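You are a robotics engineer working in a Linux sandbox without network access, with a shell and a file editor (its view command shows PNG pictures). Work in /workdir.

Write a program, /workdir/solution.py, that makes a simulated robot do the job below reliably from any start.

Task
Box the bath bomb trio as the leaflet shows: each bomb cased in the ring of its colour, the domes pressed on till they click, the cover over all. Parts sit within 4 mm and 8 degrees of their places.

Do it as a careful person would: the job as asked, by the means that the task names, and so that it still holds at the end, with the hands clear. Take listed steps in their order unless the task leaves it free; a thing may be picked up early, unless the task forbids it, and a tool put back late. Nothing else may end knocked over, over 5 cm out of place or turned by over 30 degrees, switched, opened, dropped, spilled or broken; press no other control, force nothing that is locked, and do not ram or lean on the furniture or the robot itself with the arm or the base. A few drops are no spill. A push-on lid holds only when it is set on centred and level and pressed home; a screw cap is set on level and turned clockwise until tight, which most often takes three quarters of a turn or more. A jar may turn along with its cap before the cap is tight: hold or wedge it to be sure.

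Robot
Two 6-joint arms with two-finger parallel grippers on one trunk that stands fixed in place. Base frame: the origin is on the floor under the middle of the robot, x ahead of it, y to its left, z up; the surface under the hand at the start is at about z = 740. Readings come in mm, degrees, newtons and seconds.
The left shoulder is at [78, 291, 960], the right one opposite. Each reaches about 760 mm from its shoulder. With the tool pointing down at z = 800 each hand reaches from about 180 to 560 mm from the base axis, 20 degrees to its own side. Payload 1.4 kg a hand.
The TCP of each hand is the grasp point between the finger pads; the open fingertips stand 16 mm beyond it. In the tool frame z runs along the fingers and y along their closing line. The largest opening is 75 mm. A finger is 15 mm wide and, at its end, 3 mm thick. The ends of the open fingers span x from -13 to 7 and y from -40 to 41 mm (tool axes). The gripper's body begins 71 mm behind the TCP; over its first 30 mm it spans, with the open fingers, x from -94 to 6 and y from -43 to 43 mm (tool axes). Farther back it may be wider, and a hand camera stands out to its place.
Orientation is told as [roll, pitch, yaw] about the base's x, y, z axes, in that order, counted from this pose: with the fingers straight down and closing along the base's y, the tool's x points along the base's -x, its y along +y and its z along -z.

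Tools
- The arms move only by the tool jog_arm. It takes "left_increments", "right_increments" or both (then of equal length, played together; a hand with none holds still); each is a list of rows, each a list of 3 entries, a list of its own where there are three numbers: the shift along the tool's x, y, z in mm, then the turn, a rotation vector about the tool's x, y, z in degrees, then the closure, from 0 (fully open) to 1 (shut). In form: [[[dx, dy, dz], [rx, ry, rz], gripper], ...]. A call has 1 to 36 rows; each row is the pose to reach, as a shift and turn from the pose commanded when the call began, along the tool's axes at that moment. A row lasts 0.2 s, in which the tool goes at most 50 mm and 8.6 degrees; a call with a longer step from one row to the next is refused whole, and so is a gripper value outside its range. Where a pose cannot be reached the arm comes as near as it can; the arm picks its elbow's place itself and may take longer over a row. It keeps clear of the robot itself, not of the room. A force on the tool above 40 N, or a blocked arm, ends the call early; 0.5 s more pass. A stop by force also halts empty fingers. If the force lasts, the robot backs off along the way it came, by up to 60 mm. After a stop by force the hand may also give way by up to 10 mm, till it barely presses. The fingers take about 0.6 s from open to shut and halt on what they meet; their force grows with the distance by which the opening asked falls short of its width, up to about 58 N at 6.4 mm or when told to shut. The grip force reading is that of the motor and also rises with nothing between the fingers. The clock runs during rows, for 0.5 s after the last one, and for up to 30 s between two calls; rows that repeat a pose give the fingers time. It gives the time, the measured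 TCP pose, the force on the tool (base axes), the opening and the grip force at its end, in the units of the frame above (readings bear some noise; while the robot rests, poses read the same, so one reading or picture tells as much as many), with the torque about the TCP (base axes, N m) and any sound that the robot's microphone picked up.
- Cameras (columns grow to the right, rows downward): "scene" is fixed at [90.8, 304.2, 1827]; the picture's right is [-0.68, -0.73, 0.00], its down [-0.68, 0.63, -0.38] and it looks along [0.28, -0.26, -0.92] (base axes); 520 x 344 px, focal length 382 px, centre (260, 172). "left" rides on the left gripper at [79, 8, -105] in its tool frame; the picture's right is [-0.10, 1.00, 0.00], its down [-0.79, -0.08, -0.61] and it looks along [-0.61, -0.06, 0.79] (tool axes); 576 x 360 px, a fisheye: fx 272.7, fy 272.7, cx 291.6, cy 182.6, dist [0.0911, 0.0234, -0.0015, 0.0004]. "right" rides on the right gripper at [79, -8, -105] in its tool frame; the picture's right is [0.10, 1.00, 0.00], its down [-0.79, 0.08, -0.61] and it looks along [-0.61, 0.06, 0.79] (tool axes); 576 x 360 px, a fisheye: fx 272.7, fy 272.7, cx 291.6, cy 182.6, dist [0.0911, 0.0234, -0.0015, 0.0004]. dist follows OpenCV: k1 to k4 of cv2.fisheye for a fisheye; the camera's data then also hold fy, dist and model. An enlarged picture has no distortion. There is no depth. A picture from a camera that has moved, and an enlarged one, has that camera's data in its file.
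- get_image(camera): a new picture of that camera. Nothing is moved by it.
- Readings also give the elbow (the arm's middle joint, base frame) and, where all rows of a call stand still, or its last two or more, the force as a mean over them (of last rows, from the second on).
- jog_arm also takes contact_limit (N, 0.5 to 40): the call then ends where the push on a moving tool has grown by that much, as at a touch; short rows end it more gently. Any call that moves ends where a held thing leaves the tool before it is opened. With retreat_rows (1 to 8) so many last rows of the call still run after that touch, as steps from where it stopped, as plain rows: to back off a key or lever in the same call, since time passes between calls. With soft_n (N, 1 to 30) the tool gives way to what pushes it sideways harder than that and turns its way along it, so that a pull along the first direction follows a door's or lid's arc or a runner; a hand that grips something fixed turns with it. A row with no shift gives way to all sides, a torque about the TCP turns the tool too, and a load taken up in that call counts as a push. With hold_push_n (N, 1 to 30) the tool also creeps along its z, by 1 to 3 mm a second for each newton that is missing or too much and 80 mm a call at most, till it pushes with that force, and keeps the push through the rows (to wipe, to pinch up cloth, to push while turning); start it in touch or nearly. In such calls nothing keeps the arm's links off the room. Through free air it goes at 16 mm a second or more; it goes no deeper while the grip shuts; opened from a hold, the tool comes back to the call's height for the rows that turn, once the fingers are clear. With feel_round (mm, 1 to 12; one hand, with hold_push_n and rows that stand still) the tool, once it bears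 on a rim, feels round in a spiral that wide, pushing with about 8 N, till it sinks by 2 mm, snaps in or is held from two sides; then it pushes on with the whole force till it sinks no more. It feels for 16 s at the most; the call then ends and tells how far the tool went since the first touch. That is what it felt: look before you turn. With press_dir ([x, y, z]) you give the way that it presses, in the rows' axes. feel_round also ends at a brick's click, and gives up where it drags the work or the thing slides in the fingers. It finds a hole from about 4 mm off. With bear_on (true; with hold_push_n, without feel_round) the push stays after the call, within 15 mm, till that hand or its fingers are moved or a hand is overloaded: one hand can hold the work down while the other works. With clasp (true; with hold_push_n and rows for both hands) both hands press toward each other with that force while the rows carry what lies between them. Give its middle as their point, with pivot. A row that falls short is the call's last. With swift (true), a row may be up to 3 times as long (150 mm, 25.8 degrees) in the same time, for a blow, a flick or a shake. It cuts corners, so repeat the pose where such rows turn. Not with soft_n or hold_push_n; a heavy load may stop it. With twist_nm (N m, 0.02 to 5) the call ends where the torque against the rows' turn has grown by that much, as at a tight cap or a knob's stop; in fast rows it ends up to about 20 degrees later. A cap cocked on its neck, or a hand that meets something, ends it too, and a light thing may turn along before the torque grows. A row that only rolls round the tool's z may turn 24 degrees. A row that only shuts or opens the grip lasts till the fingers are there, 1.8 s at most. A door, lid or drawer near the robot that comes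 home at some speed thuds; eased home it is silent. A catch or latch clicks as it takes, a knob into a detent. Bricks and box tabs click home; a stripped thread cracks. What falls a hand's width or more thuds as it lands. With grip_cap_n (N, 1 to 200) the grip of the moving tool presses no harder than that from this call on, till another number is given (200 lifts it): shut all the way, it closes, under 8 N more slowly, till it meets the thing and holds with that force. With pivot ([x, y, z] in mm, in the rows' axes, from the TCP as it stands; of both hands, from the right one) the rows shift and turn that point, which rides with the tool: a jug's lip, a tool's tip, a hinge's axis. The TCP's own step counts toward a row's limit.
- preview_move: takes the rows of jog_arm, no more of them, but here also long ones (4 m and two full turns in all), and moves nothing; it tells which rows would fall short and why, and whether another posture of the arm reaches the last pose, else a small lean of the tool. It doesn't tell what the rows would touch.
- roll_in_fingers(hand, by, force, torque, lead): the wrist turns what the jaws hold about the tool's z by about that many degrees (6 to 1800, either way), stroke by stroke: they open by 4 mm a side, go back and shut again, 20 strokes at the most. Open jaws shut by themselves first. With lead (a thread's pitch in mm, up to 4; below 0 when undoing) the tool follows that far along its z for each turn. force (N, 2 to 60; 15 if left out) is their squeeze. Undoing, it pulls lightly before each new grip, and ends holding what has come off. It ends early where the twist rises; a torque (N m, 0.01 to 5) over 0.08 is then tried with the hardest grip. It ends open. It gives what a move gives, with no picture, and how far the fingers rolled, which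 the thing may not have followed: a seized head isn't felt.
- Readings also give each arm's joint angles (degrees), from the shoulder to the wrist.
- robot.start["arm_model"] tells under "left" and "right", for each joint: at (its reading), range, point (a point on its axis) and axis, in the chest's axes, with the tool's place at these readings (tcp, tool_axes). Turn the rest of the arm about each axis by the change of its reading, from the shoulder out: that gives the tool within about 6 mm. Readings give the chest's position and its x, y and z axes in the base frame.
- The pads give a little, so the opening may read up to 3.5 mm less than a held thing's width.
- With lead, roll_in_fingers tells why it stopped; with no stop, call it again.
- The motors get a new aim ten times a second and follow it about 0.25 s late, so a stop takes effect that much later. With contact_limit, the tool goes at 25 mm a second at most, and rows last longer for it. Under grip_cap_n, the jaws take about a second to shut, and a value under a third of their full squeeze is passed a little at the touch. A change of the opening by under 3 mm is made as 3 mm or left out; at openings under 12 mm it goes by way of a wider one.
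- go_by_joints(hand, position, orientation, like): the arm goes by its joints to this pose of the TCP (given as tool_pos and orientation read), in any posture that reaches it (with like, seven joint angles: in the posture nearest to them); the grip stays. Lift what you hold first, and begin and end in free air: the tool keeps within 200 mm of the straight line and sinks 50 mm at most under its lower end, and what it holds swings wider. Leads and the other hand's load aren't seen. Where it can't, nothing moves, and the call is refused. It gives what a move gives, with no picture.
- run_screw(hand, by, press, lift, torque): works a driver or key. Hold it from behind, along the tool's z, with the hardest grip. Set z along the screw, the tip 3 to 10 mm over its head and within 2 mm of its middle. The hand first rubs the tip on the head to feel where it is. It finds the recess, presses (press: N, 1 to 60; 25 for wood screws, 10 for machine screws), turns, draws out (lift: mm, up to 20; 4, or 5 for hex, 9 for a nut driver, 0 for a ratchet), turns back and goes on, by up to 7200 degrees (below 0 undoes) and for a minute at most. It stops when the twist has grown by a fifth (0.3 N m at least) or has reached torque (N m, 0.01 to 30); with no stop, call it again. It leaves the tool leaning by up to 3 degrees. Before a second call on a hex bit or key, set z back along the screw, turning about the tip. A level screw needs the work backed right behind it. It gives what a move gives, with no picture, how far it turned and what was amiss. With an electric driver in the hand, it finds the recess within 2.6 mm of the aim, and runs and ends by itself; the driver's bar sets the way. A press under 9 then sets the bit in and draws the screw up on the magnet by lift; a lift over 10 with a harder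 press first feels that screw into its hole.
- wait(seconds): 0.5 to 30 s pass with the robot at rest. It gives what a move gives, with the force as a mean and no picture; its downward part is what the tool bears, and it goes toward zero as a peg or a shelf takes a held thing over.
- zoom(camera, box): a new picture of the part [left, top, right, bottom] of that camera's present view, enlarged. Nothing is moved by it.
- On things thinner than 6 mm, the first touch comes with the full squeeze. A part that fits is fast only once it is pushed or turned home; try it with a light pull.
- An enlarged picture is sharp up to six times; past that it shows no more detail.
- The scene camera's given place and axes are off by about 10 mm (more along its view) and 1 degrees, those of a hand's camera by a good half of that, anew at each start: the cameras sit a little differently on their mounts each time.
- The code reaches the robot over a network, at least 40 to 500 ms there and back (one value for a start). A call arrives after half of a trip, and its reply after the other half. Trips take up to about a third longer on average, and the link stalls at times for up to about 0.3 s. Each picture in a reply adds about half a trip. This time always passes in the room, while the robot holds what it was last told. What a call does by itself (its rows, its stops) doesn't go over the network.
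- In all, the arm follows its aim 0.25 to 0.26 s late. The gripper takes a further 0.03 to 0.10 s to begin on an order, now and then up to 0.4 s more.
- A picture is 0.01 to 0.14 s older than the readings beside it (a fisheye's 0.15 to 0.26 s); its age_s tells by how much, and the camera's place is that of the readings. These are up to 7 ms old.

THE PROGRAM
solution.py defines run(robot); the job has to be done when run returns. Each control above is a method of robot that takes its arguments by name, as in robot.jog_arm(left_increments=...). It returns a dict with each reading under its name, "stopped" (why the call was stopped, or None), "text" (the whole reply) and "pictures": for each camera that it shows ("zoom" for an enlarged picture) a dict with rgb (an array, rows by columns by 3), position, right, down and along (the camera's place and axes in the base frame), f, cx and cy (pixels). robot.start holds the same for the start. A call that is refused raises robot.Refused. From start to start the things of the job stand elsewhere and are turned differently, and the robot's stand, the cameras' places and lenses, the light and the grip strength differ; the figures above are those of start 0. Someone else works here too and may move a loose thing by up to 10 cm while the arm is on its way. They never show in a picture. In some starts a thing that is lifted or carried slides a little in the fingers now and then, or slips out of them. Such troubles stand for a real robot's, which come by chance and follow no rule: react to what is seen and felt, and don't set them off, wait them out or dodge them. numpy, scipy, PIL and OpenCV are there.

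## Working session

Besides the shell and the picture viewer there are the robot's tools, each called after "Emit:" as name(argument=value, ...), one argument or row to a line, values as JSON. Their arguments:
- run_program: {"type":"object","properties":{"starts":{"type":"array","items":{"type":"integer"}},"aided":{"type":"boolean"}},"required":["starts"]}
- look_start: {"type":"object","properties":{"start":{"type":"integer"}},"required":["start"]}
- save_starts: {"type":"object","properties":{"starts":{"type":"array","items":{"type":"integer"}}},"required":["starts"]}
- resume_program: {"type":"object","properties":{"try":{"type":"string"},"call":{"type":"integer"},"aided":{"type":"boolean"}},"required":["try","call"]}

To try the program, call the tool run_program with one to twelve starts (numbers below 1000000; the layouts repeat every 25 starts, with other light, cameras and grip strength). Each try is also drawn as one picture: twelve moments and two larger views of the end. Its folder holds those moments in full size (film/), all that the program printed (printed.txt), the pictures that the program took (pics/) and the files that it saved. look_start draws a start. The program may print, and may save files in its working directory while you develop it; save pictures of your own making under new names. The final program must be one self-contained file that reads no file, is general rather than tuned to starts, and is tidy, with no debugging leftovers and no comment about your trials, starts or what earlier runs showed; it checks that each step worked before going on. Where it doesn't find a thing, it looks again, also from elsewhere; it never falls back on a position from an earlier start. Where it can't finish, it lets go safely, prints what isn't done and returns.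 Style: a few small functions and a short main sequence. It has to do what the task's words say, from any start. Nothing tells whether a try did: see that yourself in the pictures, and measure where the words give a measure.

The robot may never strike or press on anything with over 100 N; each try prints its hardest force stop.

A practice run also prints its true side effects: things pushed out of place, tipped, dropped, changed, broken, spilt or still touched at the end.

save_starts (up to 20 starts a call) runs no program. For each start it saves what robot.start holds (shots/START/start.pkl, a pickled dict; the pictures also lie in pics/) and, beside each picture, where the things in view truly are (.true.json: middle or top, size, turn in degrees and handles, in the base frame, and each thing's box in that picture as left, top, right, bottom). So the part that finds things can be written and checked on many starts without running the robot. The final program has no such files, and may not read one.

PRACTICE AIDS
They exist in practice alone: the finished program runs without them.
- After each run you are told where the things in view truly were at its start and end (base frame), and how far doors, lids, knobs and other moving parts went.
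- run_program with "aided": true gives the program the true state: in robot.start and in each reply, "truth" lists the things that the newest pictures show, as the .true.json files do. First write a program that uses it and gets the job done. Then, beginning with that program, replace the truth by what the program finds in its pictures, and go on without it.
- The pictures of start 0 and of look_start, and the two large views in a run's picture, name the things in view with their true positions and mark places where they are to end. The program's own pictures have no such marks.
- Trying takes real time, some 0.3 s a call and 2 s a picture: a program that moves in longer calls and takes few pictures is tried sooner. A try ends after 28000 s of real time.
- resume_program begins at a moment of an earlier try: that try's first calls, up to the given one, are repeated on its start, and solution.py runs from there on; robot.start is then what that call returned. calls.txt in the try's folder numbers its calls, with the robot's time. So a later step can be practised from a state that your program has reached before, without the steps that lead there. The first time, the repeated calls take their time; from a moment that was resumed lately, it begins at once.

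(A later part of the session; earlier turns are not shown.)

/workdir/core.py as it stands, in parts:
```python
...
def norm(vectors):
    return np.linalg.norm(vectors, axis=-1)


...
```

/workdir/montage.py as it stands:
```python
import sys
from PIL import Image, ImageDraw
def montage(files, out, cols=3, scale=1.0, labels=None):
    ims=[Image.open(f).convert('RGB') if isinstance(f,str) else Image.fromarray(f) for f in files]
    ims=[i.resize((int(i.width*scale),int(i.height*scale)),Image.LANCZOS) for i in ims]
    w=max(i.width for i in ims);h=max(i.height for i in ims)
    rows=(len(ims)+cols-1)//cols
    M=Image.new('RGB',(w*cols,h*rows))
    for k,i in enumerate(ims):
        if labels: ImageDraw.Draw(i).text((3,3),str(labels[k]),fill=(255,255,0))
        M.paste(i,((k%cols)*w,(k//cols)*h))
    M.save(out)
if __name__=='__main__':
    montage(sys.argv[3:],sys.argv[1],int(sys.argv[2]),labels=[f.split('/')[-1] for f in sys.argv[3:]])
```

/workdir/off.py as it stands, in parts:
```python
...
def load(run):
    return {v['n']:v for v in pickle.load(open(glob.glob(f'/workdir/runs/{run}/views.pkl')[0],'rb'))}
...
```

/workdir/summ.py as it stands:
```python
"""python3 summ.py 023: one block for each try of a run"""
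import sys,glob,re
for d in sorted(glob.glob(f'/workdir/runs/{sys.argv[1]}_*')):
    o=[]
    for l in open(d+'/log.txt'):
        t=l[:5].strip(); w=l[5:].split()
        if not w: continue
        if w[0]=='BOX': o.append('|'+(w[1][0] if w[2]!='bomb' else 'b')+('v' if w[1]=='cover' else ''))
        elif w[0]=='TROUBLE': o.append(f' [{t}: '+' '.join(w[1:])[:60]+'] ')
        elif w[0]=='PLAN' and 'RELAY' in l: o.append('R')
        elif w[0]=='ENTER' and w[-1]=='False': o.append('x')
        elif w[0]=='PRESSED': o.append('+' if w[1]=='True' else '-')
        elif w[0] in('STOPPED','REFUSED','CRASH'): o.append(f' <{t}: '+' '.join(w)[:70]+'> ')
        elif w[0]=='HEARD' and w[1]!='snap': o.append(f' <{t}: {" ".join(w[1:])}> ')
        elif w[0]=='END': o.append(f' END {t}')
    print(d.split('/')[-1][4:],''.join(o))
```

Emit:
run_program(
  starts=[43,49,37,45,38,36],
  aided=true,
)

```text
start 43: the program ran to its end; ended at 1125 s after 674 calls; force stops 0; side effects: none; picture: runs/031_start43/film.png
truly, at the start (base frame, mm): gift tray middle [501.0, -78.0, 755.0], turned -108.0 degrees; case cup middle [629.0, 110.0, 760.0], turned -64.0 degrees; small bath bomb middle [621.0, 403.0, 762.0], turned -80.0 degrees; case cup middle [637.0, 201.0, 760.0], turned 43.0 degrees; small bath bomb middle [485.0, 241.0, 768.0], turned -172.0 degrees; case cup middle [712.0, 342.0, 760.0], turned -98.0 degrees; small bath bomb middle [496.0, 159.0, 768.0], turned -1.0 degrees; ribboned cover middle [652.0, -334.0, 788.0], turned -90.0 degrees; case dome middle [471.0, -263.0, 762.0], turned -7.0 degrees; case dome middle [461.0, -411.0, 762.0], turned 110.0 degrees; case dome middle [552.0, -390.0, 762.0], turned 5.0 degrees; bath bomb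 board middle [556.0, -49.0, 747.0], turned -90.0 degrees
truly, at the end (base frame, mm): gift tray middle [500.0, -79.0, 755.0], turned -108.0 degrees; case cup middle [520.0, -14.0, 766.0], turned -121.0 degrees; small bath bomb middle [520.0, -15.0, 778.0], turned -171.0 degrees; case cup middle [499.0, -79.0, 766.0], turned -19.0 degrees; small bath bomb middle [499.0, -80.0, 778.0], turned 132.0 degrees; case cup middle [477.0, -144.0, 766.0], turned -109.0 degrees; small bath bomb middle [476.0, -143.0, 778.0], turned -6.0 degrees; ribboned cover middle [499.0, -78.0, 794.0], turned -108.0 degrees; case dome middle [520.0, -14.0, 790.0], turned 21.0 degrees; case dome middle [477.0, -144.0, 790.0], turned 178.0 degrees; case dome middle [499.0, -79.0, 790.0], turned 44.0 degrees
cup, orange ring: the cup isn't seen where it should be

start 49: the program ran to its end; ended at 1244 s after 727 calls; force stops 0; side effects: none; picture: runs/031_start49/film.png
truly, at the start (base frame, mm): gift tray middle [502.0, 20.0, 755.0], turned -3.0 degrees; case cup middle [608.0, 131.0, 760.0], turned -66.0 degrees; small bath bomb middle [448.0, 411.0, 768.0], turned 16.0 degrees; case cup middle [627.0, 292.0, 760.0], turned -85.0 degrees; small bath bomb middle [464.0, 336.0, 768.0], turned 29.0 degrees; case cup middle [683.0, 389.0, 760.0], turned -120.0 degrees; small bath bomb middle [533.0, 134.0, 768.0], turned -172.0 degrees; ribboned cover middle [710.0, -311.0, 788.0], turned 102.0 degrees; case dome middle [688.0, -134.0, 762.0], turned -81.0 degrees; case dome middle [489.0, -242.0, 762.0], turned 170.0 degrees; case dome middle [528.0, -374.0, 762.0], turned 157.0 degrees
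truly, at the end (base frame, mm): gift tray middle [501.0, 20.0, 755.0], turned -3.0 degrees; case cup middle [432.0, 24.0, 766.0], turned -86.0 degrees; small bath bomb middle [432.0, 25.0, 778.0], turned -22.0 degrees; case cup middle [500.0, 20.0, 766.0], turned -119.0 degrees; small bath bomb middle [500.0, 21.0, 778.0], turned -15.0 degrees; case cup middle [569.0, 18.0, 766.0], turned 172.0 degrees; small bath bomb middle [569.0, 18.0, 778.0], turned -175.0 degrees; ribboned cover middle [710.0, -311.0, 787.0], turned 102.0 degrees; case dome middle [500.0, 20.0, 790.0], turned -80.0 degrees; case dome middle [432.0, 24.0, 790.0], turned -171.0 degrees; case dome middle [569.0, 18.0, 790.0], turned -177.0 degrees
cover, purple ring: no hand can bring the cover to its place
cover, purple ring: no hand can bring the cover to its place
cover, purple ring: no hand can bring the cover to its place
Not done: cover (purple ring)

start 37: the program ran to its end; ended at 1018 s after 690 calls; force stops 0; side effects: none; picture: runs/031_start37/film.png
truly, at the start (base frame, mm): gift tray middle [549.0, 40.0, 755.0], turned -90.0 degrees; case cup middle [411.0, 232.0, 760.0], turned 67.0 degrees; small bath bomb middle [677.0, 406.0, 762.0], turned -13.0 degrees; case cup middle [431.0, 444.0, 760.0], turned -85.0 degrees; small bath bomb middle [416.0, 330.0, 768.0], turned -87.0 degrees; case cup middle [597.0, 499.0, 754.0], turned 101.0 degrees; small bath bomb middle [448.0, 124.0, 768.0], turned -129.0 degrees; ribboned cover middle [594.0, -245.0, 788.0], turned -90.0 degrees; case dome middle [420.0, -23.0, 762.0], turned -89.0 degrees; case dome middle [497.0, -253.0, 762.0], turned 105.0 degrees; case dome middle [464.0, -340.0, 762.0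], turned -25.0 degrees; bath bomb board middle [499.0, 40.0, 747.0], turned -90.0 degrees
truly, at the end (base frame, mm): gift tray middle [549.0, 40.0, 755.0], turned -90.0 degrees; case cup middle [549.0, 108.0, 766.0], turned 54.0 degrees; small bath bomb middle [548.0, 109.0, 778.0], turned -91.0 degrees; case cup middle [549.0, 40.0, 766.0], turned -163.0 degrees; small bath bomb middle [549.0, 40.0, 778.0], turned -159.0 degrees; case cup middle [549.0, -27.0, 766.0], turned 15.0 degrees; small bath bomb middle [550.0, -27.0, 778.0], turned -172.0 degrees; ribboned cover middle [549.0, 40.0, 794.0], turned -90.0 degrees; case dome middle [549.0, 108.0, 790.0], turned -116.0 degrees; case dome middle [549.0, 40.0, 790.0], turned 120.0 degrees; case dome middle [549.0, -27.0, 790.0], turned 41.0 degrees

start 45: the program crashed; ended at 976 s after 580 calls; force stops 0; side effects: none; picture: runs/031_start45/film.png
truly, at the start (base frame, mm): gift tray middle [376.0, -105.0, 755.0], turned -90.0 degrees; case cup middle [220.0, -18.0, 760.0], turned -116.0 degrees; small bath bomb middle [249.0, 260.0, 768.0], turned 173.0 degrees; case cup middle [525.0, 257.0, 754.0], turned 148.0 degrees; small bath bomb middle [253.0, 131.0, 768.0], turned 68.0 degrees; case cup middle [475.0, 172.0, 760.0], turned -91.0 degrees; small bath bomb middle [294.0, 32.0, 768.0], turned -9.0 degrees; ribboned cover middle [452.0, -498.0, 788.0], turned 65.0 degrees; case dome middle [249.0, -130.0, 762.0], turned 32.0 degrees; case dome middle [309.0, -355.0, 762.0], turned 98.0 degrees; case dome middle [201.0, -573.0, 756.0], turned -2.0 degrees; bath bomb board middle [326.0, -105.0, 747.0], turned -90.0 degrees; bath bomb leaflet middle [659.0, -130.0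, 873.0], turned -75.0 degrees
truly, at the end (base frame, mm): gift tray middle [376.0, -104.0, 755.0], turned -90.0 degrees; case cup middle [375.0, -35.0, 766.0], turned -25.0 degrees; small bath bomb middle [374.0, -35.0, 778.0], turned 158.0 degrees; case cup middle [375.0, -171.0, 766.0], turned 98.0 degrees; small bath bomb middle [373.0, -104.0, 778.0], turned 63.0 degrees; case cup middle [374.0, -104.0, 766.0], turned -125.0 degrees; small bath bomb middle [375.0, -171.0, 778.0], turned -14.0 degrees; ribboned cover middle [452.0, -498.0, 788.0], turned 65.0 degrees; case dome middle [375.0, -35.0, 790.0], turned 36.0 degrees; case dome middle [374.0, -104.0, 790.0], turned -140.0 degrees; case dome middle [187.0, -650.0, 756.0], turned -9.0 degrees; bath bomb board middle [326.0, -105.0, 747.0], turned -90.0 degrees; bath bomb leaflet middle [659.0, -130.0, 873.0], turned -75.0 degrees
", line 74, in <module>
  File "/workdir/spy.py", line 92, in run
    try: c.run(Rob(robot)); log('END cpu %d'%time.process_time())
         ~~~~~^^^^^^^^^^^^
  File "/workdir/core.py", line 1255, in run
    while job.open_steps() and job.attempt(*job.open_steps()[0]):
                               ~~~~~~~~~~~^^^^^^^^^^^^^^^^^^^^^^
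  File "/workdir/core.py", line 1239, in attempt
    self.box(name, ring)
    ~~~~~~~~^^^^^^^^^^^^
  File "/workdir/spy.py", line 51, in g
    r=f(self,*a,**k)
  File "/workdir/core.py", line 1213, in box
    if not there and not self.sits(self.bring(thing, seat, ring), thing, seat):
                                   ~~~~~~~~~~^^^^^^^^^^^^^^^^^^^
  File "/workdir/core.py", line 1172, in bring
    self.take(thing, pick)
    ~~~~~~~~~^^^^^^^^^^^^^
  File "/workdir/core.py", line 1082, in take
    arm, hold = self.hover(thing, stance).arm, stance.hold
                ~~~~~~~~~~^^^^^^^^^^^^^^^
  File "/workdir/core.py", line 1077, in hover
    self.measure(stance.arm, thing, 24)
    ~~~~~~~~~~~~^^^^^^^^^^^^^^^^^^^^^^^
  File "/workdir/core.py", line 957, in measure
    score, place = locate(view, outline, thing.place, kind.freedom, spread)
                   ~~~~~~^^^^^^^^^^^^^^^^^^^^^^^^^^^^^^^^^^^^^^^^^^^^^^^^^^
  File "/workdir/spy.py", line 37, in locate
    g,P=_locate(view,outline,guess,freedom,spread); fr=sys._getframe(1)
        ~~~~~~~^^^^^^^^^^^^^^^^^^^^^^^^^^^^^^^^^^^
  File "/workdir/core.py", line 266, in locate
    fits.append(fit(view, outline, pose(offset) @ guess, freedom, (2 + len(fits) % 2 * 4, 4, 2.5, 1.5, 1, 1)))
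                ~~~^^^^^^^^^^^^^^^^^^^^^^^^^^^^^^^^^^^^^^^^^^^^^^^^^^^^^^^^^^^^^^^^^^^^^^^^^^^^^^^^^^^^^^^^^^
  File "/workdir/core.py", line 239, in fit
    way, strength, pull = view.edges(curve, colours, reach)
                          ~~~~~~~~~~^^^^^^^^^^^^^^^^^^^^^^^
  File "/workdir/core.py", line 208, in edges
    profile = sample(self.image, pixels + left * steps[:, None])
  File "/workdir/core.py", line 145, in sample
    return cv2.remap(image, pixels.clip(-9, 9999).astype(np.float32), None, cv2.INTER_LINEAR,
           ~~~~~~~~~^^^^^^^^^^^^^^^^^^^^^^^^^^^^^^^^^^^^^^^^^^^^^^^^^^^^^^^^^^^^^^^^^^^^^^^^^
                     borderValue=(np.nan,) * 3)
                     ^^^^^^^^^^^^^^^^^^^^^^^^^^
cv2.error: OpenCV(4.12.0) /io/opencv/modules/imgproc/src/imgwarp.cpp:1703: error: (-215:Assertion failed) !_map1.empty() in function 'remap'

start 38: the program ran to its end; ended at 1377 s after 778 calls; force stops 0; side effects: none; picture: runs/031_start38/film.png
truly, at the start (base frame, mm): gift tray middle [460.0, 52.0, 755.0], turned 121.0 degrees; case cup middle [597.0, 214.0, 760.0], turned -95.0 degrees; small bath bomb middle [426.0, 290.0, 768.0], turned 134.0 degrees; case cup middle [634.0, 319.0, 760.0], turned -85.0 degrees; small bath bomb middle [596.0, 422.0, 768.0], turned 54.0 degrees; case cup middle [682.0, 470.0, 757.0], turned -13.0 degrees; small bath bomb middle [504.0, 236.0, 772.0], turned -91.0 degrees; ribboned cover middle [666.0, -303.0, 788.0], turned -162.0 degrees; case dome middle [406.0, -136.0, 762.0], turned 109.0 degrees; case dome middle [387.0, -233.0, 762.0], turned -97.0 degrees; case dome middle [440.0, -397.0, 760.0], turned 71.0 degrees; bath bomb board middle [501.0, 46.0, 747.0], turned -91.0 degrees
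truly, at the end (base frame, mm): gift tray middle [459.0, 52.0, 755.0], turned 121.0 degrees; case cup middle [493.0, -6.0, 766.0], turned -122.0 degrees; small bath bomb middle [493.0, -5.0, 778.0], turned 100.0 degrees; case cup middle [458.0, 52.0, 766.0], turned -119.0 degrees; small bath bomb middle [457.0, 52.0, 778.0], turned 12.0 degrees; case cup middle [423.0, 111.0, 766.0], turned -58.0 degrees; small bath bomb middle [423.0, 110.0, 778.0], turned -126.0 degrees; ribboned cover middle [460.0, 53.0, 794.0], turned -59.0 degrees; case dome middle [493.0, -6.0, 790.0], turned 125.0 degrees; case dome middle [458.0, 52.0, 790.0], turned -19.0 degrees; case dome middle [423.0, 111.0, 790.0], turned 178.0 degrees
cup, green ring: the cup isn't seen where it should be
cup, green ring: the hand doesn't get to the cup

start 36: the program ran to its end; ended at 1077 s after 690 calls; force stops 0; side effects: none; picture: runs/031_start36/film.png
truly, at the start (base frame, mm): gift tray middle [485.0, 70.0, 755.0], turned 11.0 degrees; case cup middle [614.0, 239.0, 760.0], turned 115.0 degrees; small bath bomb middle [553.0, 364.0, 768.0], turned -50.0 degrees; case cup middle [414.0, 422.0, 760.0], turned 36.0 degrees; small bath bomb middle [679.0, 327.0, 762.0], turned -39.0 degrees; case cup middle [522.0, 481.0, 757.0], turned -45.0 degrees; small bath bomb middle [686.0, 127.0, 762.0], turned -100.0 degrees; ribboned cover middle [644.0, -298.0, 788.0], turned 5.0 degrees; case dome middle [429.0, -116.0, 762.0], turned -67.0 degrees; case dome middle [393.0, -292.0, 762.0], turned -110.0 degrees; case dome middle [447.0, -383.0, 762.0], turned -168.0 degrees
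truly, at the end (base frame, mm): gift tray middle [484.0, 70.0, 755.0], turned 11.0 degrees; case cup middle [417.0, 57.0, 766.0], turned 87.0 degrees; small bath bomb middle [416.0, 56.0, 778.0], turned -62.0 degrees; case cup middle [483.0, 70.0, 766.0], turned 3.0 degrees; small bath bomb middle [484.0, 70.0, 778.0], turned -60.0 degrees; case cup middle [550.0, 83.0, 766.0], turned -97.0 degrees; small bath bomb middle [550.0, 82.0, 778.0], turned -83.0 degrees; ribboned cover middle [484.0, 69.0, 794.0], turned 11.0 degrees; case dome middle [417.0, 57.0, 790.0], turned -48.0 degrees; case dome middle [483.0, 70.0, 790.0], turned -69.0 degrees; case dome middle [550.0, 83.0, 790.0], turned -105.0 degrees
```

```bash
cd /workdir; python3 summ.py 031; tail -32 runs/031_start45/log.txt | grep -v "^ \{2,\}[a-zA-Z~^]" | cut -c1-150 | head -20; echo; grep -B6 -A4 TROUBLE runs/031_start43/log.txt | cut -c1-150; echo; grep -B12 -A3 TROUBLE runs/031_start38/log.txt | cut -c1-150
```

```text
start36 |c|c|c|b|b|b|d+|d+|dR+|cv END 1076
start37 |c|c|c|b|b|b|d+|dR+|d+|cvR END 1018
start38 |c|c|cR [344: the cup isn't seen where it should be] |cR [437: the hand doesn't get to the cup] |cR|b|b|b|d+|d+|d+|cvR END 1376
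start43 |c [195: the cup isn't seen where it should be] |c|c|cR|b|b|b|d+|d+|d+|cv END 1124
start45 |cR|c|c|b|b|b|d+|d+|d [867: the dome isn't seen where it should be] |dR <975: CRASH Traceback (most recent call last):> 
start49 |c|c|cR|b|b|b|d+|dR+|d+|cv [1047: no hand can bring the cover to its place] |cv [1130: no hand can bring the cover to its place] |cv [1178: no hand can bring the cover to its place]  END 1243
cv2.error: OpenCV(4.12.0) /io/opencv/modules/imgproc/src/imgwarp.cpp:1703: error: (-215:Assertion failed) !_map1.empty() in function 'remap'



 169     50 iden_dome 0.02 (284.5 -19.4 718.5|2.7 -0.7) d(6.4 4.3 -27.5)  T(471, -263, 762) t0
 176     51 iden_cover 0.91 (639.0 -346.2 747.2|-0.5 0.4|89.4) d(1.8 5.0 1.2)  T(652, -334, 788) t0 y-90
 176  LOOSE ora[610 398] pur[474 237] gre[484 155] cup[617 105] cup[701 337] cup[625 196] dom[ 456 -271] dom[ 445 -424] dom[ 539 -404] cov[ 639 -346]
 176  PLAN l r589 lean35 swing0 c2.8 w52 -> l r550 lean35 swing0 c4.4 w52 
 192     52 meas_cup 0.95 (619.1 104.4 775.1|-0.3 -0.1) d(2.5 0.3 0.0)  T(629, 110, 760) t0
 195     53 meas_cup 0.11 (619.1 100.5 780.9|10.9 0.8) d(1.3 -3.7 5.8)  T(557, 85, 760) t0
 195  TROUBLE the cup isn't seen where it should be
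 216     54 read_tray 1.00 (487.3 -81.0 764.4|0.0 -0.1|-108.8) d(-0.7 -1.0 0.4)  T(501, -78, 755) t0 y-108
 216 BOX cup orange call 122 cpu 23 drag [[[0.0, 0.0], [0.0, 0.0], [0.0, 0.0]], [[0.0, 0.0], [0.0, 0.0], [0.0, 0.0]]]
 229     55 iden_cup 0.47 (501.4 -7.5 779.0|-0.2 -0.2) d(-3.2 4.6 5.0)  T(557, 85, 760) t0
 229     56 iden_dome 0.35 (515.3 -31.9 746.1|-3.0 1.1) d(-5.2 1.5 0.1)  T(471, -263, 762) t0

 311   release at (1.0 0.8 15.5|-0.3 -0.5)
 316     77 meas_cup 0.96 (452.3 38.2 780.0|0.0 0.1) d(-0.2 -0.9 0.5)  T(458, 53, 766) t0 rel(1.9 1.2)
 316     78 read_tray 1.00 (453.8 37.9 764.0|0.1 0.0|121.5) d(-0.4 0.5 0.0)  T(460, 52, 755) t0 y121
 316  SEAT cup (1.1 1.1 -0.1|0.1 -0.0) True
 316 BOX cup green call 186 cpu 25 drag [[[0.0, 0.0], [0.3, -0.3], [0.0, -0.2]], [[0.0, 0.0], [0.0, 0.0], [0.0, 0.0]]]
 316  PLAN l r638 lean55 swing9 c12.2 w52 -> l r510 lean55 swing-15 c11.2 w52 RELAY (570.0 300.0 774.0|0.0 0.0|-15.0)
 330      MOVE l to [-13.  67.  41.  30. 103.   8.] by [-43.7  33.6 -53.5   4.9  17.5  11. ] off [ 0.1  0.4 -1.6  0.5 -0.1  0.1] [ 4. -1.  5.]
 332     79 meas_cup 0.89 (677.5 456.2 773.5|13.9 -0.2) d(-0.0 -0.2 -5.4)  T(682, 470, 757) t14
 335     80 meas_cup 0.92 (677.2 455.6 773.5|14.3 -0.0) d(-0.6 -0.4 -0.1)  T(682, 470, 757) t14
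 339      settle [-0.4  1.3 -6.6] -0.1 step [-0.74  0.54 -0.41  0.  ] got [-0.67  0.27 -0.39  0.04] e-0.3
 341      settle [1.7 0.3 0.9] -0.3 step [ 0.    0.46 -0.11  0.  ] got [-0.2  -0.08 -0.38 -0.05] e0.4
 344     81 meas_cup 0.25 (672.1 450.8 780.7|4.1 3.9) d(-8.1 -0.8 5.7)  T(682, 470, 757) t14
 344  TROUBLE the cup isn't seen where it should be
 360     82 read_tray 0.98 (453.8 37.9 765.5|0.1 -0.5|121.7) d(-1.2 -0.9 -7.5)  T(460, 52, 755) t0 y121
 360 BOX cup green call 207 cpu 30 drag [[[0.0, 0.0], [0.3, 0.1], [-0.1, -0.2]], [[0.0, 0.0], [0.0, 0.0], [0.0, 0.0]]]
 368     83 iden_cup 0.94 (675.6 454.5 770.4|14.2 0.8) d(11.0 2.9 -3.6)  T(682, 470, 757) t14
--
 415      settle [ 0.1 -0.1 -1.6] -0.3 step [-0.19  0.19  0.04  0.  ] got [-1.3   0.16  0.06  0.02] e0.4
 417      settle [2.  0.4 9.7] -0.2 step [ 0.96 -0.28 -0.08  0.  ] got [ 0.53 -0.58 -0.02  0.02] e0.4
 419      settle [ 0.7 -0.2  2.8] -0.3 step [ 0.27 -0.05  0.09  0.  ] got [-0.02 -0.01 -0.03 -0.04] e0.0
 421      settle [0.6 0.2 2.8] -0.3 step [ 0.28 -0.09 -0.05  0.  ] got [ 0.79  0.12 -0.   -0.  ] e-0.1
 423      settle [-2.3 -0.8 -5.6] -0.3 step [-0.5  -0.13  0.2   0.  ] got [-1.05 -0.46  0.42  0.02] e0.2
 423     89 meas_cup 0.83 (676.0 453.8 769.1|14.1 0.9) d(2.3 -1.2 -1.3)  T(682, 470, 757) t14
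 427      settle [0.6 2.4 6.8] -0.1 step [ 0.76 -0.51 -0.77  0.  ] got [ 0.92 -0.48 -0.55  0.03] e0.5
 429      settle [-2.3  1.4 -4. ] -0.3 step [-0.29 -0.34 -0.53  0.  ] got [ 0.01 -0.36 -0.48 -0.04] e-0.2
 431      settle [-0.2  0.2 -2.2] -0.7 step [-0.23  0.14 -0.08  0.  ] got [-0.02  0.37 -0.03  0.02] e-0.0
 433      settle [-1.5 -0.3 -2.6] -0.7 step [-0.2  -0.2   0.06  0.  ] got [ 0.03 -0.08  0.02  0.02] e-0.2
 435      settle [-0.4 -0.9 -1.7] -0.7 step [-0.18  0.06  0.27  0.  ] got [-0.91 -0.05  0.13 -0.  ] e0.6
 437      settle [-0.  -0.2  4.3] -0.6 step [ 0.49 -0.44  0.06  0.  ] got [ 0.09 -0.67 -0.1  -0.05] e-0.1
 437  TROUBLE the hand doesn't get to the cup
 442      MOVE l to [-19.  67.  35.  36.  73. -15.] by [  0.   -4.2 -10.2  14.4   0.    0. ] off [ 0.1  0.2 -1.5  0.3  0.1  0.1] [4. 0. 8.]
 453     90 read_tray 0.99 (452.6 37.7 764.2|0.2 -0.4|121.5) d(-2.9 -1.3 -8.7)  T(460, 52, 755) t0 y121
 453 BOX cup green call 255 cpu 38 drag [[[0.2, 0.2], [-0.2, -0.6], [-0.2, -0.2]], [[0.0, 0.0], [0.0, 0.0], [0.0, 0.0]]]
```

```bash
cd /workdir && grep -n -A60 "BOX dome green" runs/031_start45/log.txt | grep -v "iden_.* 0\.[0-4]" | cut -c1-150 | head -40; grep LOOSE runs/031_start45/log.txt | cut -c1-200
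```

```text
344: 852 BOX dome green call 527 cpu 52 drag [[[0.2, 0.2], [0.0, -0.1], [0.3, 0.1]], [[0.0, 0.0], [-0.1, 0.1], [0.1, 0.2]]]
345- 852  PLAN r r335 lean20 swing31 c0.4 w57 -> r r337 lean20 swing45 c1.2 w57 
346- 867    178 meas_dome 0.04 (233.5 -589.9 742.4|0.4 6.6) d(9.8 15.2 -10.4)  T(187, -650, 756) t0
347- 867  TROUBLE the dome isn't seen where it should be
348- 880    179 read_tray 0.14 (380.6 -39.3 743.6|-3.3 1.0|1.9) d(-13.2 -10.3 -2.1)  T(376, -104, 755) t0 y-90
349- 887    180 read_tray 0.56 (371.9 -45.5 764.0|-0.4 -0.1|-87.5) d(-1.3 2.0 -25.4)  T(376, -104, 755) t0 y-90
350- 892    181 read_tray 0.04 (335.1 -152.7 783.6|-2.1 0.8|-84.2) d(3.8 15.4 -13.5)  T(376, -104, 755) t0 y-90
351- 903    182 read_tray 0.03 (361.8 -122.5 731.3|-0.0 1.1|-91.5) d(-16.0 8.4 8.3)  T(376, -104, 755) t0 y-90
352- 915    183 read_tray 0.04 (341.4 -103.8 772.5|1.5 2.1|-88.6) d(30.0 11.7 -0.6)  T(376, -104, 755) t0 y-90
353- 923    184 read_tray 0.07 (351.9 -55.8 793.5|-1.0 -2.8|-87.8) d(-12.9 26.5 3.9)  T(376, -104, 755) t0 y-90
354- 934    185 read_tray 0.98 (371.3 -117.8 759.3|-0.0 0.8|-87.3) d(-3.9 5.5 -4.7)  T(376, -104, 755) t0 y-90
355: 934 BOX dome green call 565 cpu 62 drag [[[0.2, 0.2], [0.0, -0.1], [0.3, 0.1]], [[0.0, 0.0], [-0.1, 0.1], [0.1, 0.2]]]
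359- 948    189 iden_greenbomb 0.51 (378.4 -177.8 773.6|0.0 -0.0) d(-9.6 -13.8 5.6)  T(375, -171, 778) t9 rel(67.0 -1.0)
361- 948    191 iden_dome 0.70 (206.0 -670.4 745.4|0.6 2.3) d(-3.0 0.7 -0.6)  T(187, -650, 756) t0
363- 948    193 iden_dome 0.66 (387.1 -90.4 740.5|5.1 7.9) d(-6.2 -9.8 -5.5)  T(374, -104, 790) t0 rel(0.0 -2.0)
366- 948  LOOSE cov[ 469 -510] dom[ 206 -670] dom[387 -90]
367- 948  PLAN r r388 lean10 swing29 c24.1 w57 -> r r272 lean10 swing0 c0.2 w57 RELAY (330.0 -340.0 746.0|0.0 0.0|-8.4)
368- 975 CRASH Traceback (most recent call last):
369-  File "/workdir/spy.py", line 92, in run
370-    try: c.run(Rob(robot)); log('END cpu %d'%time.process_time())
371-         ~~~~~^^^^^^^^^^^^
372-  File "/workdir/core.py", line 1255, in run
373-    while job.open_steps() and job.attempt(*job.open_steps()[0]):
374-                               ~~~~~~~~~~~^^^^^^^^^^^^^^^^^^^^^^
375-  File "/workdir/core.py", line 1239, in attempt
376-    self.box(name, ring)
377-    ~~~~~~~~^^^^^^^^^^^^
378-  File "/workdir/spy.py", line 51, in g
379-    r=f(self,*a,**k)
380-  File "/workdir/core.py", line 1213, in box
381-    if not there and not self.sits(self.bring(thing, seat, ring), thing, seat):
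382-                                   ~~~~~~~~~~^^^^^^^^^^^^^^^^^^^
383-  File "/workdir/core.py", line 1172, in bring
384-    self.take(thing, pick)
385-    ~~~~~~~~~^^^^^^^^^^^^^
386-  File "/workdir/core.py", line 1082, in take
387-    arm, hold = self.hover(thing, stance).arm, stance.hold
388-                ~~~~~~~~~~^^^^^^^^^^^^^^^
389-  File "/workdir/core.py", line 1077, in hover
390-    self.measure(stance.arm, thing, 24)
 152  LOOSE ora[234 244] pur[244 114] gre[289  15] cup[217 -36] cup[464 165] cup[511 251] dom[ 248 -150] dom[ 217 -597] dom[ 316 -376] cov[ 469 -510]
 948  LOOSE cov[ 469 -510] dom[ 206 -670] dom[387 -90]
```

```bash
cd /workdir && grep -E "CALIB|LOOSE|iden_cover" runs/031_start49/log.txt | cut -c1-220; cat sh.py | head -20
```

```text
  35  CALIB left [ 8.7  8.8 -2.5  0.7 -0.1 -0.9  0.   0.1 -0.8  1.1 -1.5  0.7]
  91  CALIB right [ 7.9  5.8  0.2 -0.4 -1.  -0.3 -0.   1.8 -1.   3.6  1.1  0.7]
 149     46 iden_cover 0.58 (769.5 -302.0 747.3|2.2 -1.0|10.9) d(55.1 4.5 1.3)  T(710, -311, 788) t4 y102
 219     79 iden_cover 0.69 (769.3 -302.4 748.2|2.3 -1.0|10.9) d(55.2 6.1 2.2)  T(710, -311, 788) t4 y102
 219  LOOSE ora[453 413] pur[469 338] cup[631 292] gre[536 131] cup[610 128] cup[690 385] dom[ 485 -245] dom[ 522 -376] dom[ 686 -138] cov[ 769 -302]
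import sys,glob
from montage import montage
run=glob.glob(f'/workdir/runs/{sys.argv[1]}')[0]
F=[sorted(glob.glob(f'{run}/d{int(n):02d}_*.png')+glob.glob(f'{run}/d{int(n):03d}_*.jpg'))[0] for n in sys.argv[2].split(',')]
montage(F,'/workdir/v/a.png',cols=int(sys.argv[3]) if len(sys.argv)>3 else 3,scale=float(sys.argv[4]) if len(sys.argv)>4 else .8,labels=[f.split('/')[-1] for f in F])
```

```bash
cd /workdir && python3 sh.py 031_start49 46,79 2 1.0 && cp v/a.png v/b.png && python3 sh.py 031_start45 179,180,185,191,193 3 0.8
```

```text
(no output)
```

View /workdir/v/b.png

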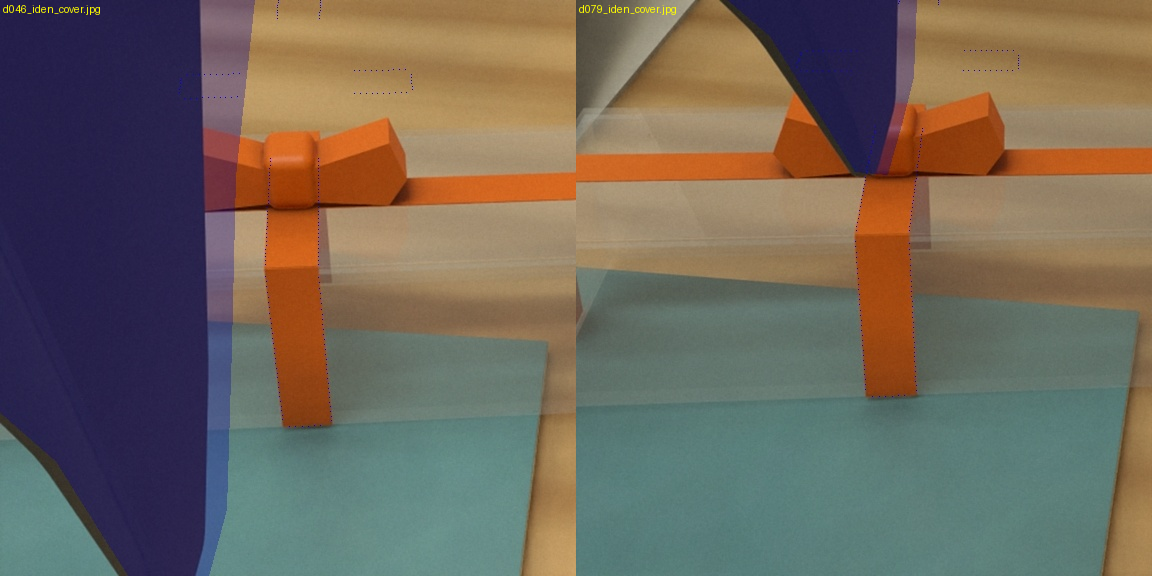

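View /workdir/v/a.png

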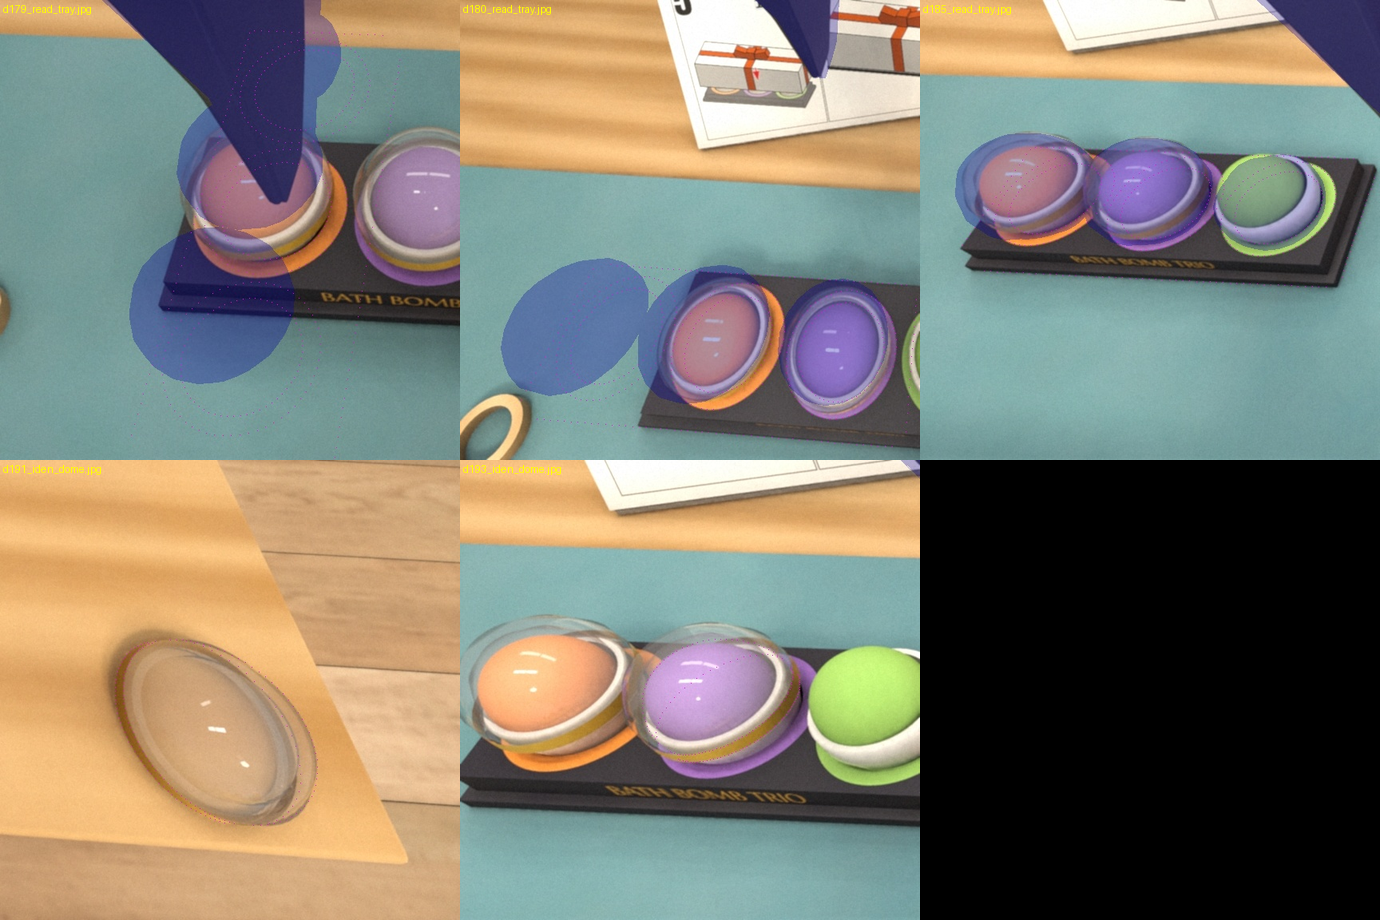

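```bash
cd /workdir && awk '$1>=360 && $1<=600' runs/031_start38/log.txt | grep -v "iden_.* 0\.[0-4]" | cut -c1-150 | head -75; python3 sh.py 031_start38 79,80,81 3 0.8
```

```text
 360     82 read_tray 0.98 (453.8 37.9 765.5|0.1 -0.5|121.7) d(-1.2 -0.9 -7.5)  T(460, 52, 755) t0 y121
 360 BOX cup green call 207 cpu 30 drag [[[0.0, 0.0], [0.3, 0.1], [-0.1, -0.2]], [[0.0, 0.0], [0.0, 0.0], [0.0, 0.0]]]
 368     83 iden_cup 0.94 (675.6 454.5 770.4|14.2 0.8) d(11.0 2.9 -3.6)  T(682, 470, 757) t14
 368  LOOSE pur[588 407] ora[420 274] gre[500 220] dom[ 403 -152] dom[ 385 -250] dom[ 433 -411] cov[ 657 -318] cup[676 455]
 368  PLAN l r634 lean55 swing-14 c13.5 w52 -> l r510 lean55 swing-30 c11.5 w52 RELAY (570.0 300.0 774.0|0.0 0.0|-30.0)
 381     85 meas_cup 0.87 (675.9 455.5 769.6|14.0 0.8) d(0.5 1.1 -0.7)  T(682, 470, 757) t14
 384     86 meas_cup 0.94 (675.2 455.8 769.0|14.4 0.8) d(-0.5 0.3 -0.8)  T(682, 470, 757) t14
 389      settle [-0.8 -1.8 -3. ] -0.1 step [-0.32  0.07  0.58  0.  ] got [-0.14 -0.15  0.37  0.01] e-0.0
 391      settle [ 0.2 -1.2 -1.6] 0.2 step [-0.21  0.24  0.38  0.  ] got [ 0.16  1.17  0.16 -0.06] e-0.4
 393      settle [-2.8 -0.8 -3.2] 0.2 step [-0.19 -0.57  0.2   0.  ] got [-0.1  -0.18  0.22  0.03] e-1.0
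 395      settle [3.  0.1 5. ] 0.4 step [0.35 0.52 0.04 0.  ] got [ 1.03  0.88 -0.11 -0.01] e-0.6
 397      settle [-0.8  0.6 -4.1] 0.4 step [-0.39  0.12 -0.23  0.  ] got [-1.18  0.06 -0.36 -0.  ] e1.0
 399      settle [-2.  -0.2  2.2] 0.2 step [ 0.36 -0.8   0.02  0.  ] got [ 0.91 -1.06  0.02  0.04] e0.8
 401     87 meas_cup 0.83 (675.8 454.2 768.5|14.0 1.0) d(0.7 -1.6 -0.4)  T(682, 470, 757) t14
 405      settle [2.7 1.4 6.8] -0.4 step [ 0.61  0.17 -0.36  0.  ] got [ 0.07  0.02 -0.49  0.05] e0.7
 407      settle [ 0.7 -0.4  4.8] -0.6 step [ 0.49 -0.26  0.16  0.  ] got [ 0.07 -1.22  0.31  0.02] e0.1
 409      settle [4.6 1.3 5.9] -0.4 step [ 0.38  0.87 -0.29  0.  ] got [ 0.53  1.13 -0.4  -0.07] e-0.3
 409     88 meas_cup 0.65 (674.1 455.1 770.8|11.0 1.1) d(-2.3 0.8 1.8)  T(682, 470, 757) t14
 413      settle [ 1.  -1.3 -2.6] -0.7 step [-0.38  0.61  0.44  0.  ] got [0.05 0.91 0.62 0.04] e-0.6
 415      settle [ 0.1 -0.1 -1.6] -0.3 step [-0.19  0.19  0.04  0.  ] got [-1.3   0.16  0.06  0.02] e0.4
 417      settle [2.  0.4 9.7] -0.2 step [ 0.96 -0.28 -0.08  0.  ] got [ 0.53 -0.58 -0.02  0.02] e0.4
 419      settle [ 0.7 -0.2  2.8] -0.3 step [ 0.27 -0.05  0.09  0.  ] got [-0.02 -0.01 -0.03 -0.04] e0.0
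 421      settle [0.6 0.2 2.8] -0.3 step [ 0.28 -0.09 -0.05  0.  ] got [ 0.79  0.12 -0.   -0.  ] e-0.1
 423      settle [-2.3 -0.8 -5.6] -0.3 step [-0.5  -0.13  0.2   0.  ] got [-1.05 -0.46  0.42  0.02] e0.2
 423     89 meas_cup 0.83 (676.0 453.8 769.1|14.1 0.9) d(2.3 -1.2 -1.3)  T(682, 470, 757) t14
 427      settle [0.6 2.4 6.8] -0.1 step [ 0.76 -0.51 -0.77  0.  ] got [ 0.92 -0.48 -0.55  0.03] e0.5
 429      settle [-2.3  1.4 -4. ] -0.3 step [-0.29 -0.34 -0.53  0.  ] got [ 0.01 -0.36 -0.48 -0.04] e-0.2
 431      settle [-0.2  0.2 -2.2] -0.7 step [-0.23  0.14 -0.08  0.  ] got [-0.02  0.37 -0.03  0.02] e-0.0
 433      settle [-1.5 -0.3 -2.6] -0.7 step [-0.2  -0.2   0.06  0.  ] got [ 0.03 -0.08  0.02  0.02] e-0.2
 435      settle [-0.4 -0.9 -1.7] -0.7 step [-0.18  0.06  0.27  0.  ] got [-0.91 -0.05  0.13 -0.  ] e0.6
 437      settle [-0.  -0.2  4.3] -0.6 step [ 0.49 -0.44  0.06  0.  ] got [ 0.09 -0.67 -0.1  -0.05] e-0.1
 437  TROUBLE the hand doesn't get to the cup
 442      MOVE l to [-19.  67.  35.  36.  73. -15.] by [  0.   -4.2 -10.2  14.4   0.    0. ] off [ 0.1  0.2 -1.5  0.3  0.1  0.1] [4. 0. 8.]
 453     90 read_tray 0.99 (452.6 37.7 764.2|0.2 -0.4|121.5) d(-2.9 -1.3 -8.7)  T(460, 52, 755) t0 y121
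 453 BOX cup green call 255 cpu 38 drag [[[0.2, 0.2], [-0.2, -0.6], [-0.2, -0.2]], [[0.0, 0.0], [0.0, 0.0], [0.0, 0.0]]]
 453  PLAN l r634 lean55 swing-13 c16.3 w52 -> l r510 lean55 swing-15 c11.2 w52 RELAY (570.0 300.0 774.0|0.0 0.0|-15.0)
 469     91 meas_cup 0.91 (676.7 455.0 769.2|14.0 0.9) d(0.6 1.1 0.3)  T(682, 470, 757) t14
 472      MOVE l to [-19.  70.  43.  26.  74. -15.] by [-0.2  2.6  3.5 -5.8 -0.2 -0.3] off [-0.2  0.6  0.5  0.6 -0.1 -0.4] [ -6.  -0. -11.]
 472     92 meas_cup 0.93 (676.9 455.4 769.8|14.2 0.9) d(-0.0 0.4 0.7)  T(682, 470, 757) t14
 477      settle [ -6.5   1.1 -11.3] -0.2 step [-0.85 -0.98 -0.54  0.  ] got [-1.27 -1.05 -0.72  0.01] e-0.0
 479      settle [ 1.3 -0.3  4.5] -0.6 step [0.41 0.02 0.13 0.  ] got [ 0.51 -0.16  0.05  0.  ] e-0.0
 482     93 meas_cup 0.66 (675.3 454.6 770.6|10.7 1.1) d(-1.7 -0.8 0.3)  T(682, 470, 757) t14
 485      settle [-0.2 -0.6 -4. ] -0.3 step [-0.44  0.35  0.2   0.  ] got [-0.15  0.58  0.02  0.03] e-0.4
 485     94 meas_cup 0.74 (675.8 454.3 769.7|12.9 1.1) d(0.7 -0.3 -0.8)  T(682, 470, 757) t14
 492      MOVE l to [-19.  71.  40.  30.  73. -15.] by [ 0.  -2.3 -2.2  4.5  0.   0. ] off [-0.1 -0.3  1.8 -1.1 -0.   0. ] [-3. -0. -5.]
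 492     95 meas_cup 0.74 (673.5 453.9 794.2|13.5 1.8) d(0.2 -0.1 -0.3) op49.3 T(680, 469, 781) t15
 507   release at (162.7 -235.2 6.8|-0.2 -0.3)
 512  PLAN l r509 lean20 swing-29 c1.5 w52 -> l r412 lean20 swing-30 c1.6 w52 
 522     96 meas_cup 0.94 (568.1 301.6 774.1|0.1 0.5) d(-1.6 0.6 3.2)  T(577, 317, 760) t0
 525     97 meas_cup 0.96 (567.9 303.5 774.5|0.0 0.6) d(-1.1 1.6 0.5)  T(577, 317, 760) t0
 530      settle [-3.4 -3.8 -3.4] -0.2 step [-0.4  -0.53  1.15  0.  ] got [-0.04 -0.35  1.16  0.06] e0.0
 532      settle [-1.9  0.  -3.3] 0.1 step [-0.37 -0.18 -0.05  0.  ] got [-0.29 -0.17  0.06 -0.02] e0.1
 535     98 meas_cup 0.85 (567.6 303.1 773.9|0.1 0.6) d(-0.0 -0.5 -0.6)  T(577, 317, 760) t0
 539      settle [-1.7  1.4 -0.1] -0.1 step [ 0.   -0.37 -0.48  0.  ] got [-0.07 -0.19 -0.36 -0.06] e0.1
 539     99 meas_cup 0.85 (567.8 302.5 774.1|0.1 0.5) d(0.4 -0.5 0.2)  T(577, 317, 760) t0
 546    100 meas_cup 0.98 (571.0 302.4 805.9|-0.5 0.7) d(0.5 -0.0 -0.5) op49.8 T(580, 317, 793) t1
 555    101 meas_cup 0.86 (416.8 96.8 826.4|0.6 -0.4) d(-0.1 0.0 0.1) op49.8 T(423, 111, 813) t1 rel(69.6 1.3)
 555    102 read_tray 1.00 (453.9 38.2 764.0|0.4 0.6|121.6) d(-0.2 0.3 0.0)  T(460, 52, 755) t0 y121
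 559    103 meas_cup 0.87 (417.3 97.9 797.4|0.8 0.3) d(-0.1 -0.0 0.0) op49.8 T(423, 111, 784) t0 rel(69.6 1.3)
 559    104 read_tray 0.98 (454.8 39.8 763.8|0.4 0.5|121.7) d(0.7 -1.3 -0.2)  T(460, 52, 755) t0 y121
 563    105 meas_cup 0.93 (419.2 98.2 785.6|0.7 0.4) d(-0.0 -0.0 0.0) op49.8 T(425, 112, 772) t0 rel(69.5 -0.9)
 563    106 read_tray 1.00 (454.4 39.4 764.1|0.5 0.5|121.7) d(0.6 -0.8 0.1)  T(460, 52, 755) t0 y121
 567      settle [-1.4  0.7 -0.1] 0.1 step [ 0.   -0.31 -0.27  0.  ] got [-0.07 -0.37 -0.01  0.04] e0.1
 567    107 meas_cup 0.95 (420.0 96.9 786.0|0.3 0.5) d(0.0 -0.0 0.0) op49.8 T(426, 111, 772) t0 rel(68.1 -1.2)
 567    108 read_tray 1.00 (454.0 38.9 764.1|0.4 0.4|121.7) d(0.4 -0.2 0.1)  T(460, 52, 755) t0 y121
 567   over [ 1.5 -0.   3.   0.1]
 572   sunk [-0.8  1.1 -3.   0.1] True
 572   ENTER cup True
 572   release at (69.6 -0.1 15.9|-0.5 -1.0)
 577    109 meas_cup 0.94 (416.9 96.9 780.0|0.3 0.3) d(0.4 -1.1 0.1)  T(424, 112, 766) t0 rel(70.0 -0.0)
 577    110 read_tray 1.00 (453.4 37.4 763.6|0.2 0.3|121.4) d(-0.6 1.1 -0.4)  T(460, 52, 755) t0 y121
 577  SEAT cup (1.8 0.2 0.5|0.0 -0.1) True
 577 BOX orange bomb orange call 321 cpu 48 drag [[[0.4, 0.1], [-0.1, -0.6], [-0.0, -0.1]], [[0.0, 0.0], [0.0, 0.0], [0.0, 0.0]]]
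 577  PLAN l r361 lean15 swing0 c0.0 w44 -> l r535 lean20 swing0 c0.3 w44 
 588    111 meas_orangebomb 1.00 (416.2 274.4 770.0|0.0 0.0) d(-4.2 0.1 -3.2)  T(426, 290, 768) t0
```

```bash
cd /workdir && ls runs/031_start45/pics | wc -l; ls runs/031_start45/pics | grep -v json | grep -v zoom | tail -15 | tr '\n' ' '; ls runs/031_start45/pics | tail -4; python3 - <<'EOF'
import pickle,glob,numpy as np
G=[]
for f in glob.glob('/workdir/runs/0[23]*/views.pkl'):
    try: V=pickle.load(open(f,'rb'))
    except Exception: continue
    for v in V:
        if v['who']=='identify' and v['name']=='cover' and v.get('truth') and v['g']>.4:
            T=[t for t in v['truth'] if 'cover' in t['name']]
            if T: G.append((round(v['g'],2),int(np.linalg.norm(v['P'][:2,3]-T[0]['centre'][:2])),int(np.linalg.norm(v['P'][:2,3]-v['guess'][:2,3]))))
print(sorted(set(G)))
EOF
```

```text
444
084_left.png 090_left.png 096_left.png 103_right.png 109_right.png 590_right.png 594_right.png 597_right.png 600_right.png 602_right.png 608_left.png 612_left.png 617_right.png 621_right.png 625_right.png 630_zoom.json
630_zoom.png
634_zoom.json
634_zoom.png
[(np.float64(0.58), 60, 55), (np.float64(0.69), 59, 55), (np.float64(0.82), 13, 11), (np.float64(0.87), 9, 2), (np.float64(0.87), 10, 0), (np.float64(0.87), 17, 35), (np.float64(0.88), 17, 8), (np.float64(0.89), 7, 5), (np.float64(0.89), 19, 9), (np.float64(0.9), 15, 6), (np.float64(0.91), 8, 7), (np.float64(0.91), 17, 5), (np.float64(0.92), 7, 1), (np.float64(0.92), 12, 50), (np.float64(0.92), 19, 1), (np.float64(0.93), 7, 11), (np.float64(0.94), 7, 1), (np.float64(0.94), 29, 0), (np.float64(0.96), 8, 6), (np.float64(0.96), 9, 5), (np.float64(0.96), 11, 6), (np.float64(0.96), 17, 5), (np.float64(0.98), 27, 6), (np.float64(0.98), 30, 6), (np.float64(1.0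), 21, 5)]
```

```bash
cd /workdir && cat runs/031_start45/pics/590_right.json | head -c 900; echo; ls runs/031_start45/pics | grep -v json | grep -v zoom | tr '\n' ' '
```

```text
{"position": [205.0, -146.9, 1062.0], "right": [-0.1063, 0.9939, 0.0281], "down": [0.8166, 0.0712, 0.5727], "along": [0.5672, 0.0838, -0.8193], "f": 272.7, "cx": 291.6, "cy": 182.6, "fy": 272.7, "dist": [0.0911, 0.0234, -0.0015, 0.0004], "model": "fisheye", "age_s": 0.193}
000_left.png 000_right.png 000_scene.png 009_left.png 013_left.png 017_left.png 020_left.png 021_left.png 025_left.png 028_left.png 032_left.png 036_left.png 042_right.png 045_right.png 047_right.png 051_right.png 052_right.png 056_right.png 059_right.png 063_right.png 067_right.png 072_left.png 084_left.png 090_left.png 096_left.png 103_right.png 109_right.png 590_right.png 594_right.png 597_right.png 600_right.png 602_right.png 608_left.png 612_left.png 617_right.png 621_right.png 625_right.png 
```

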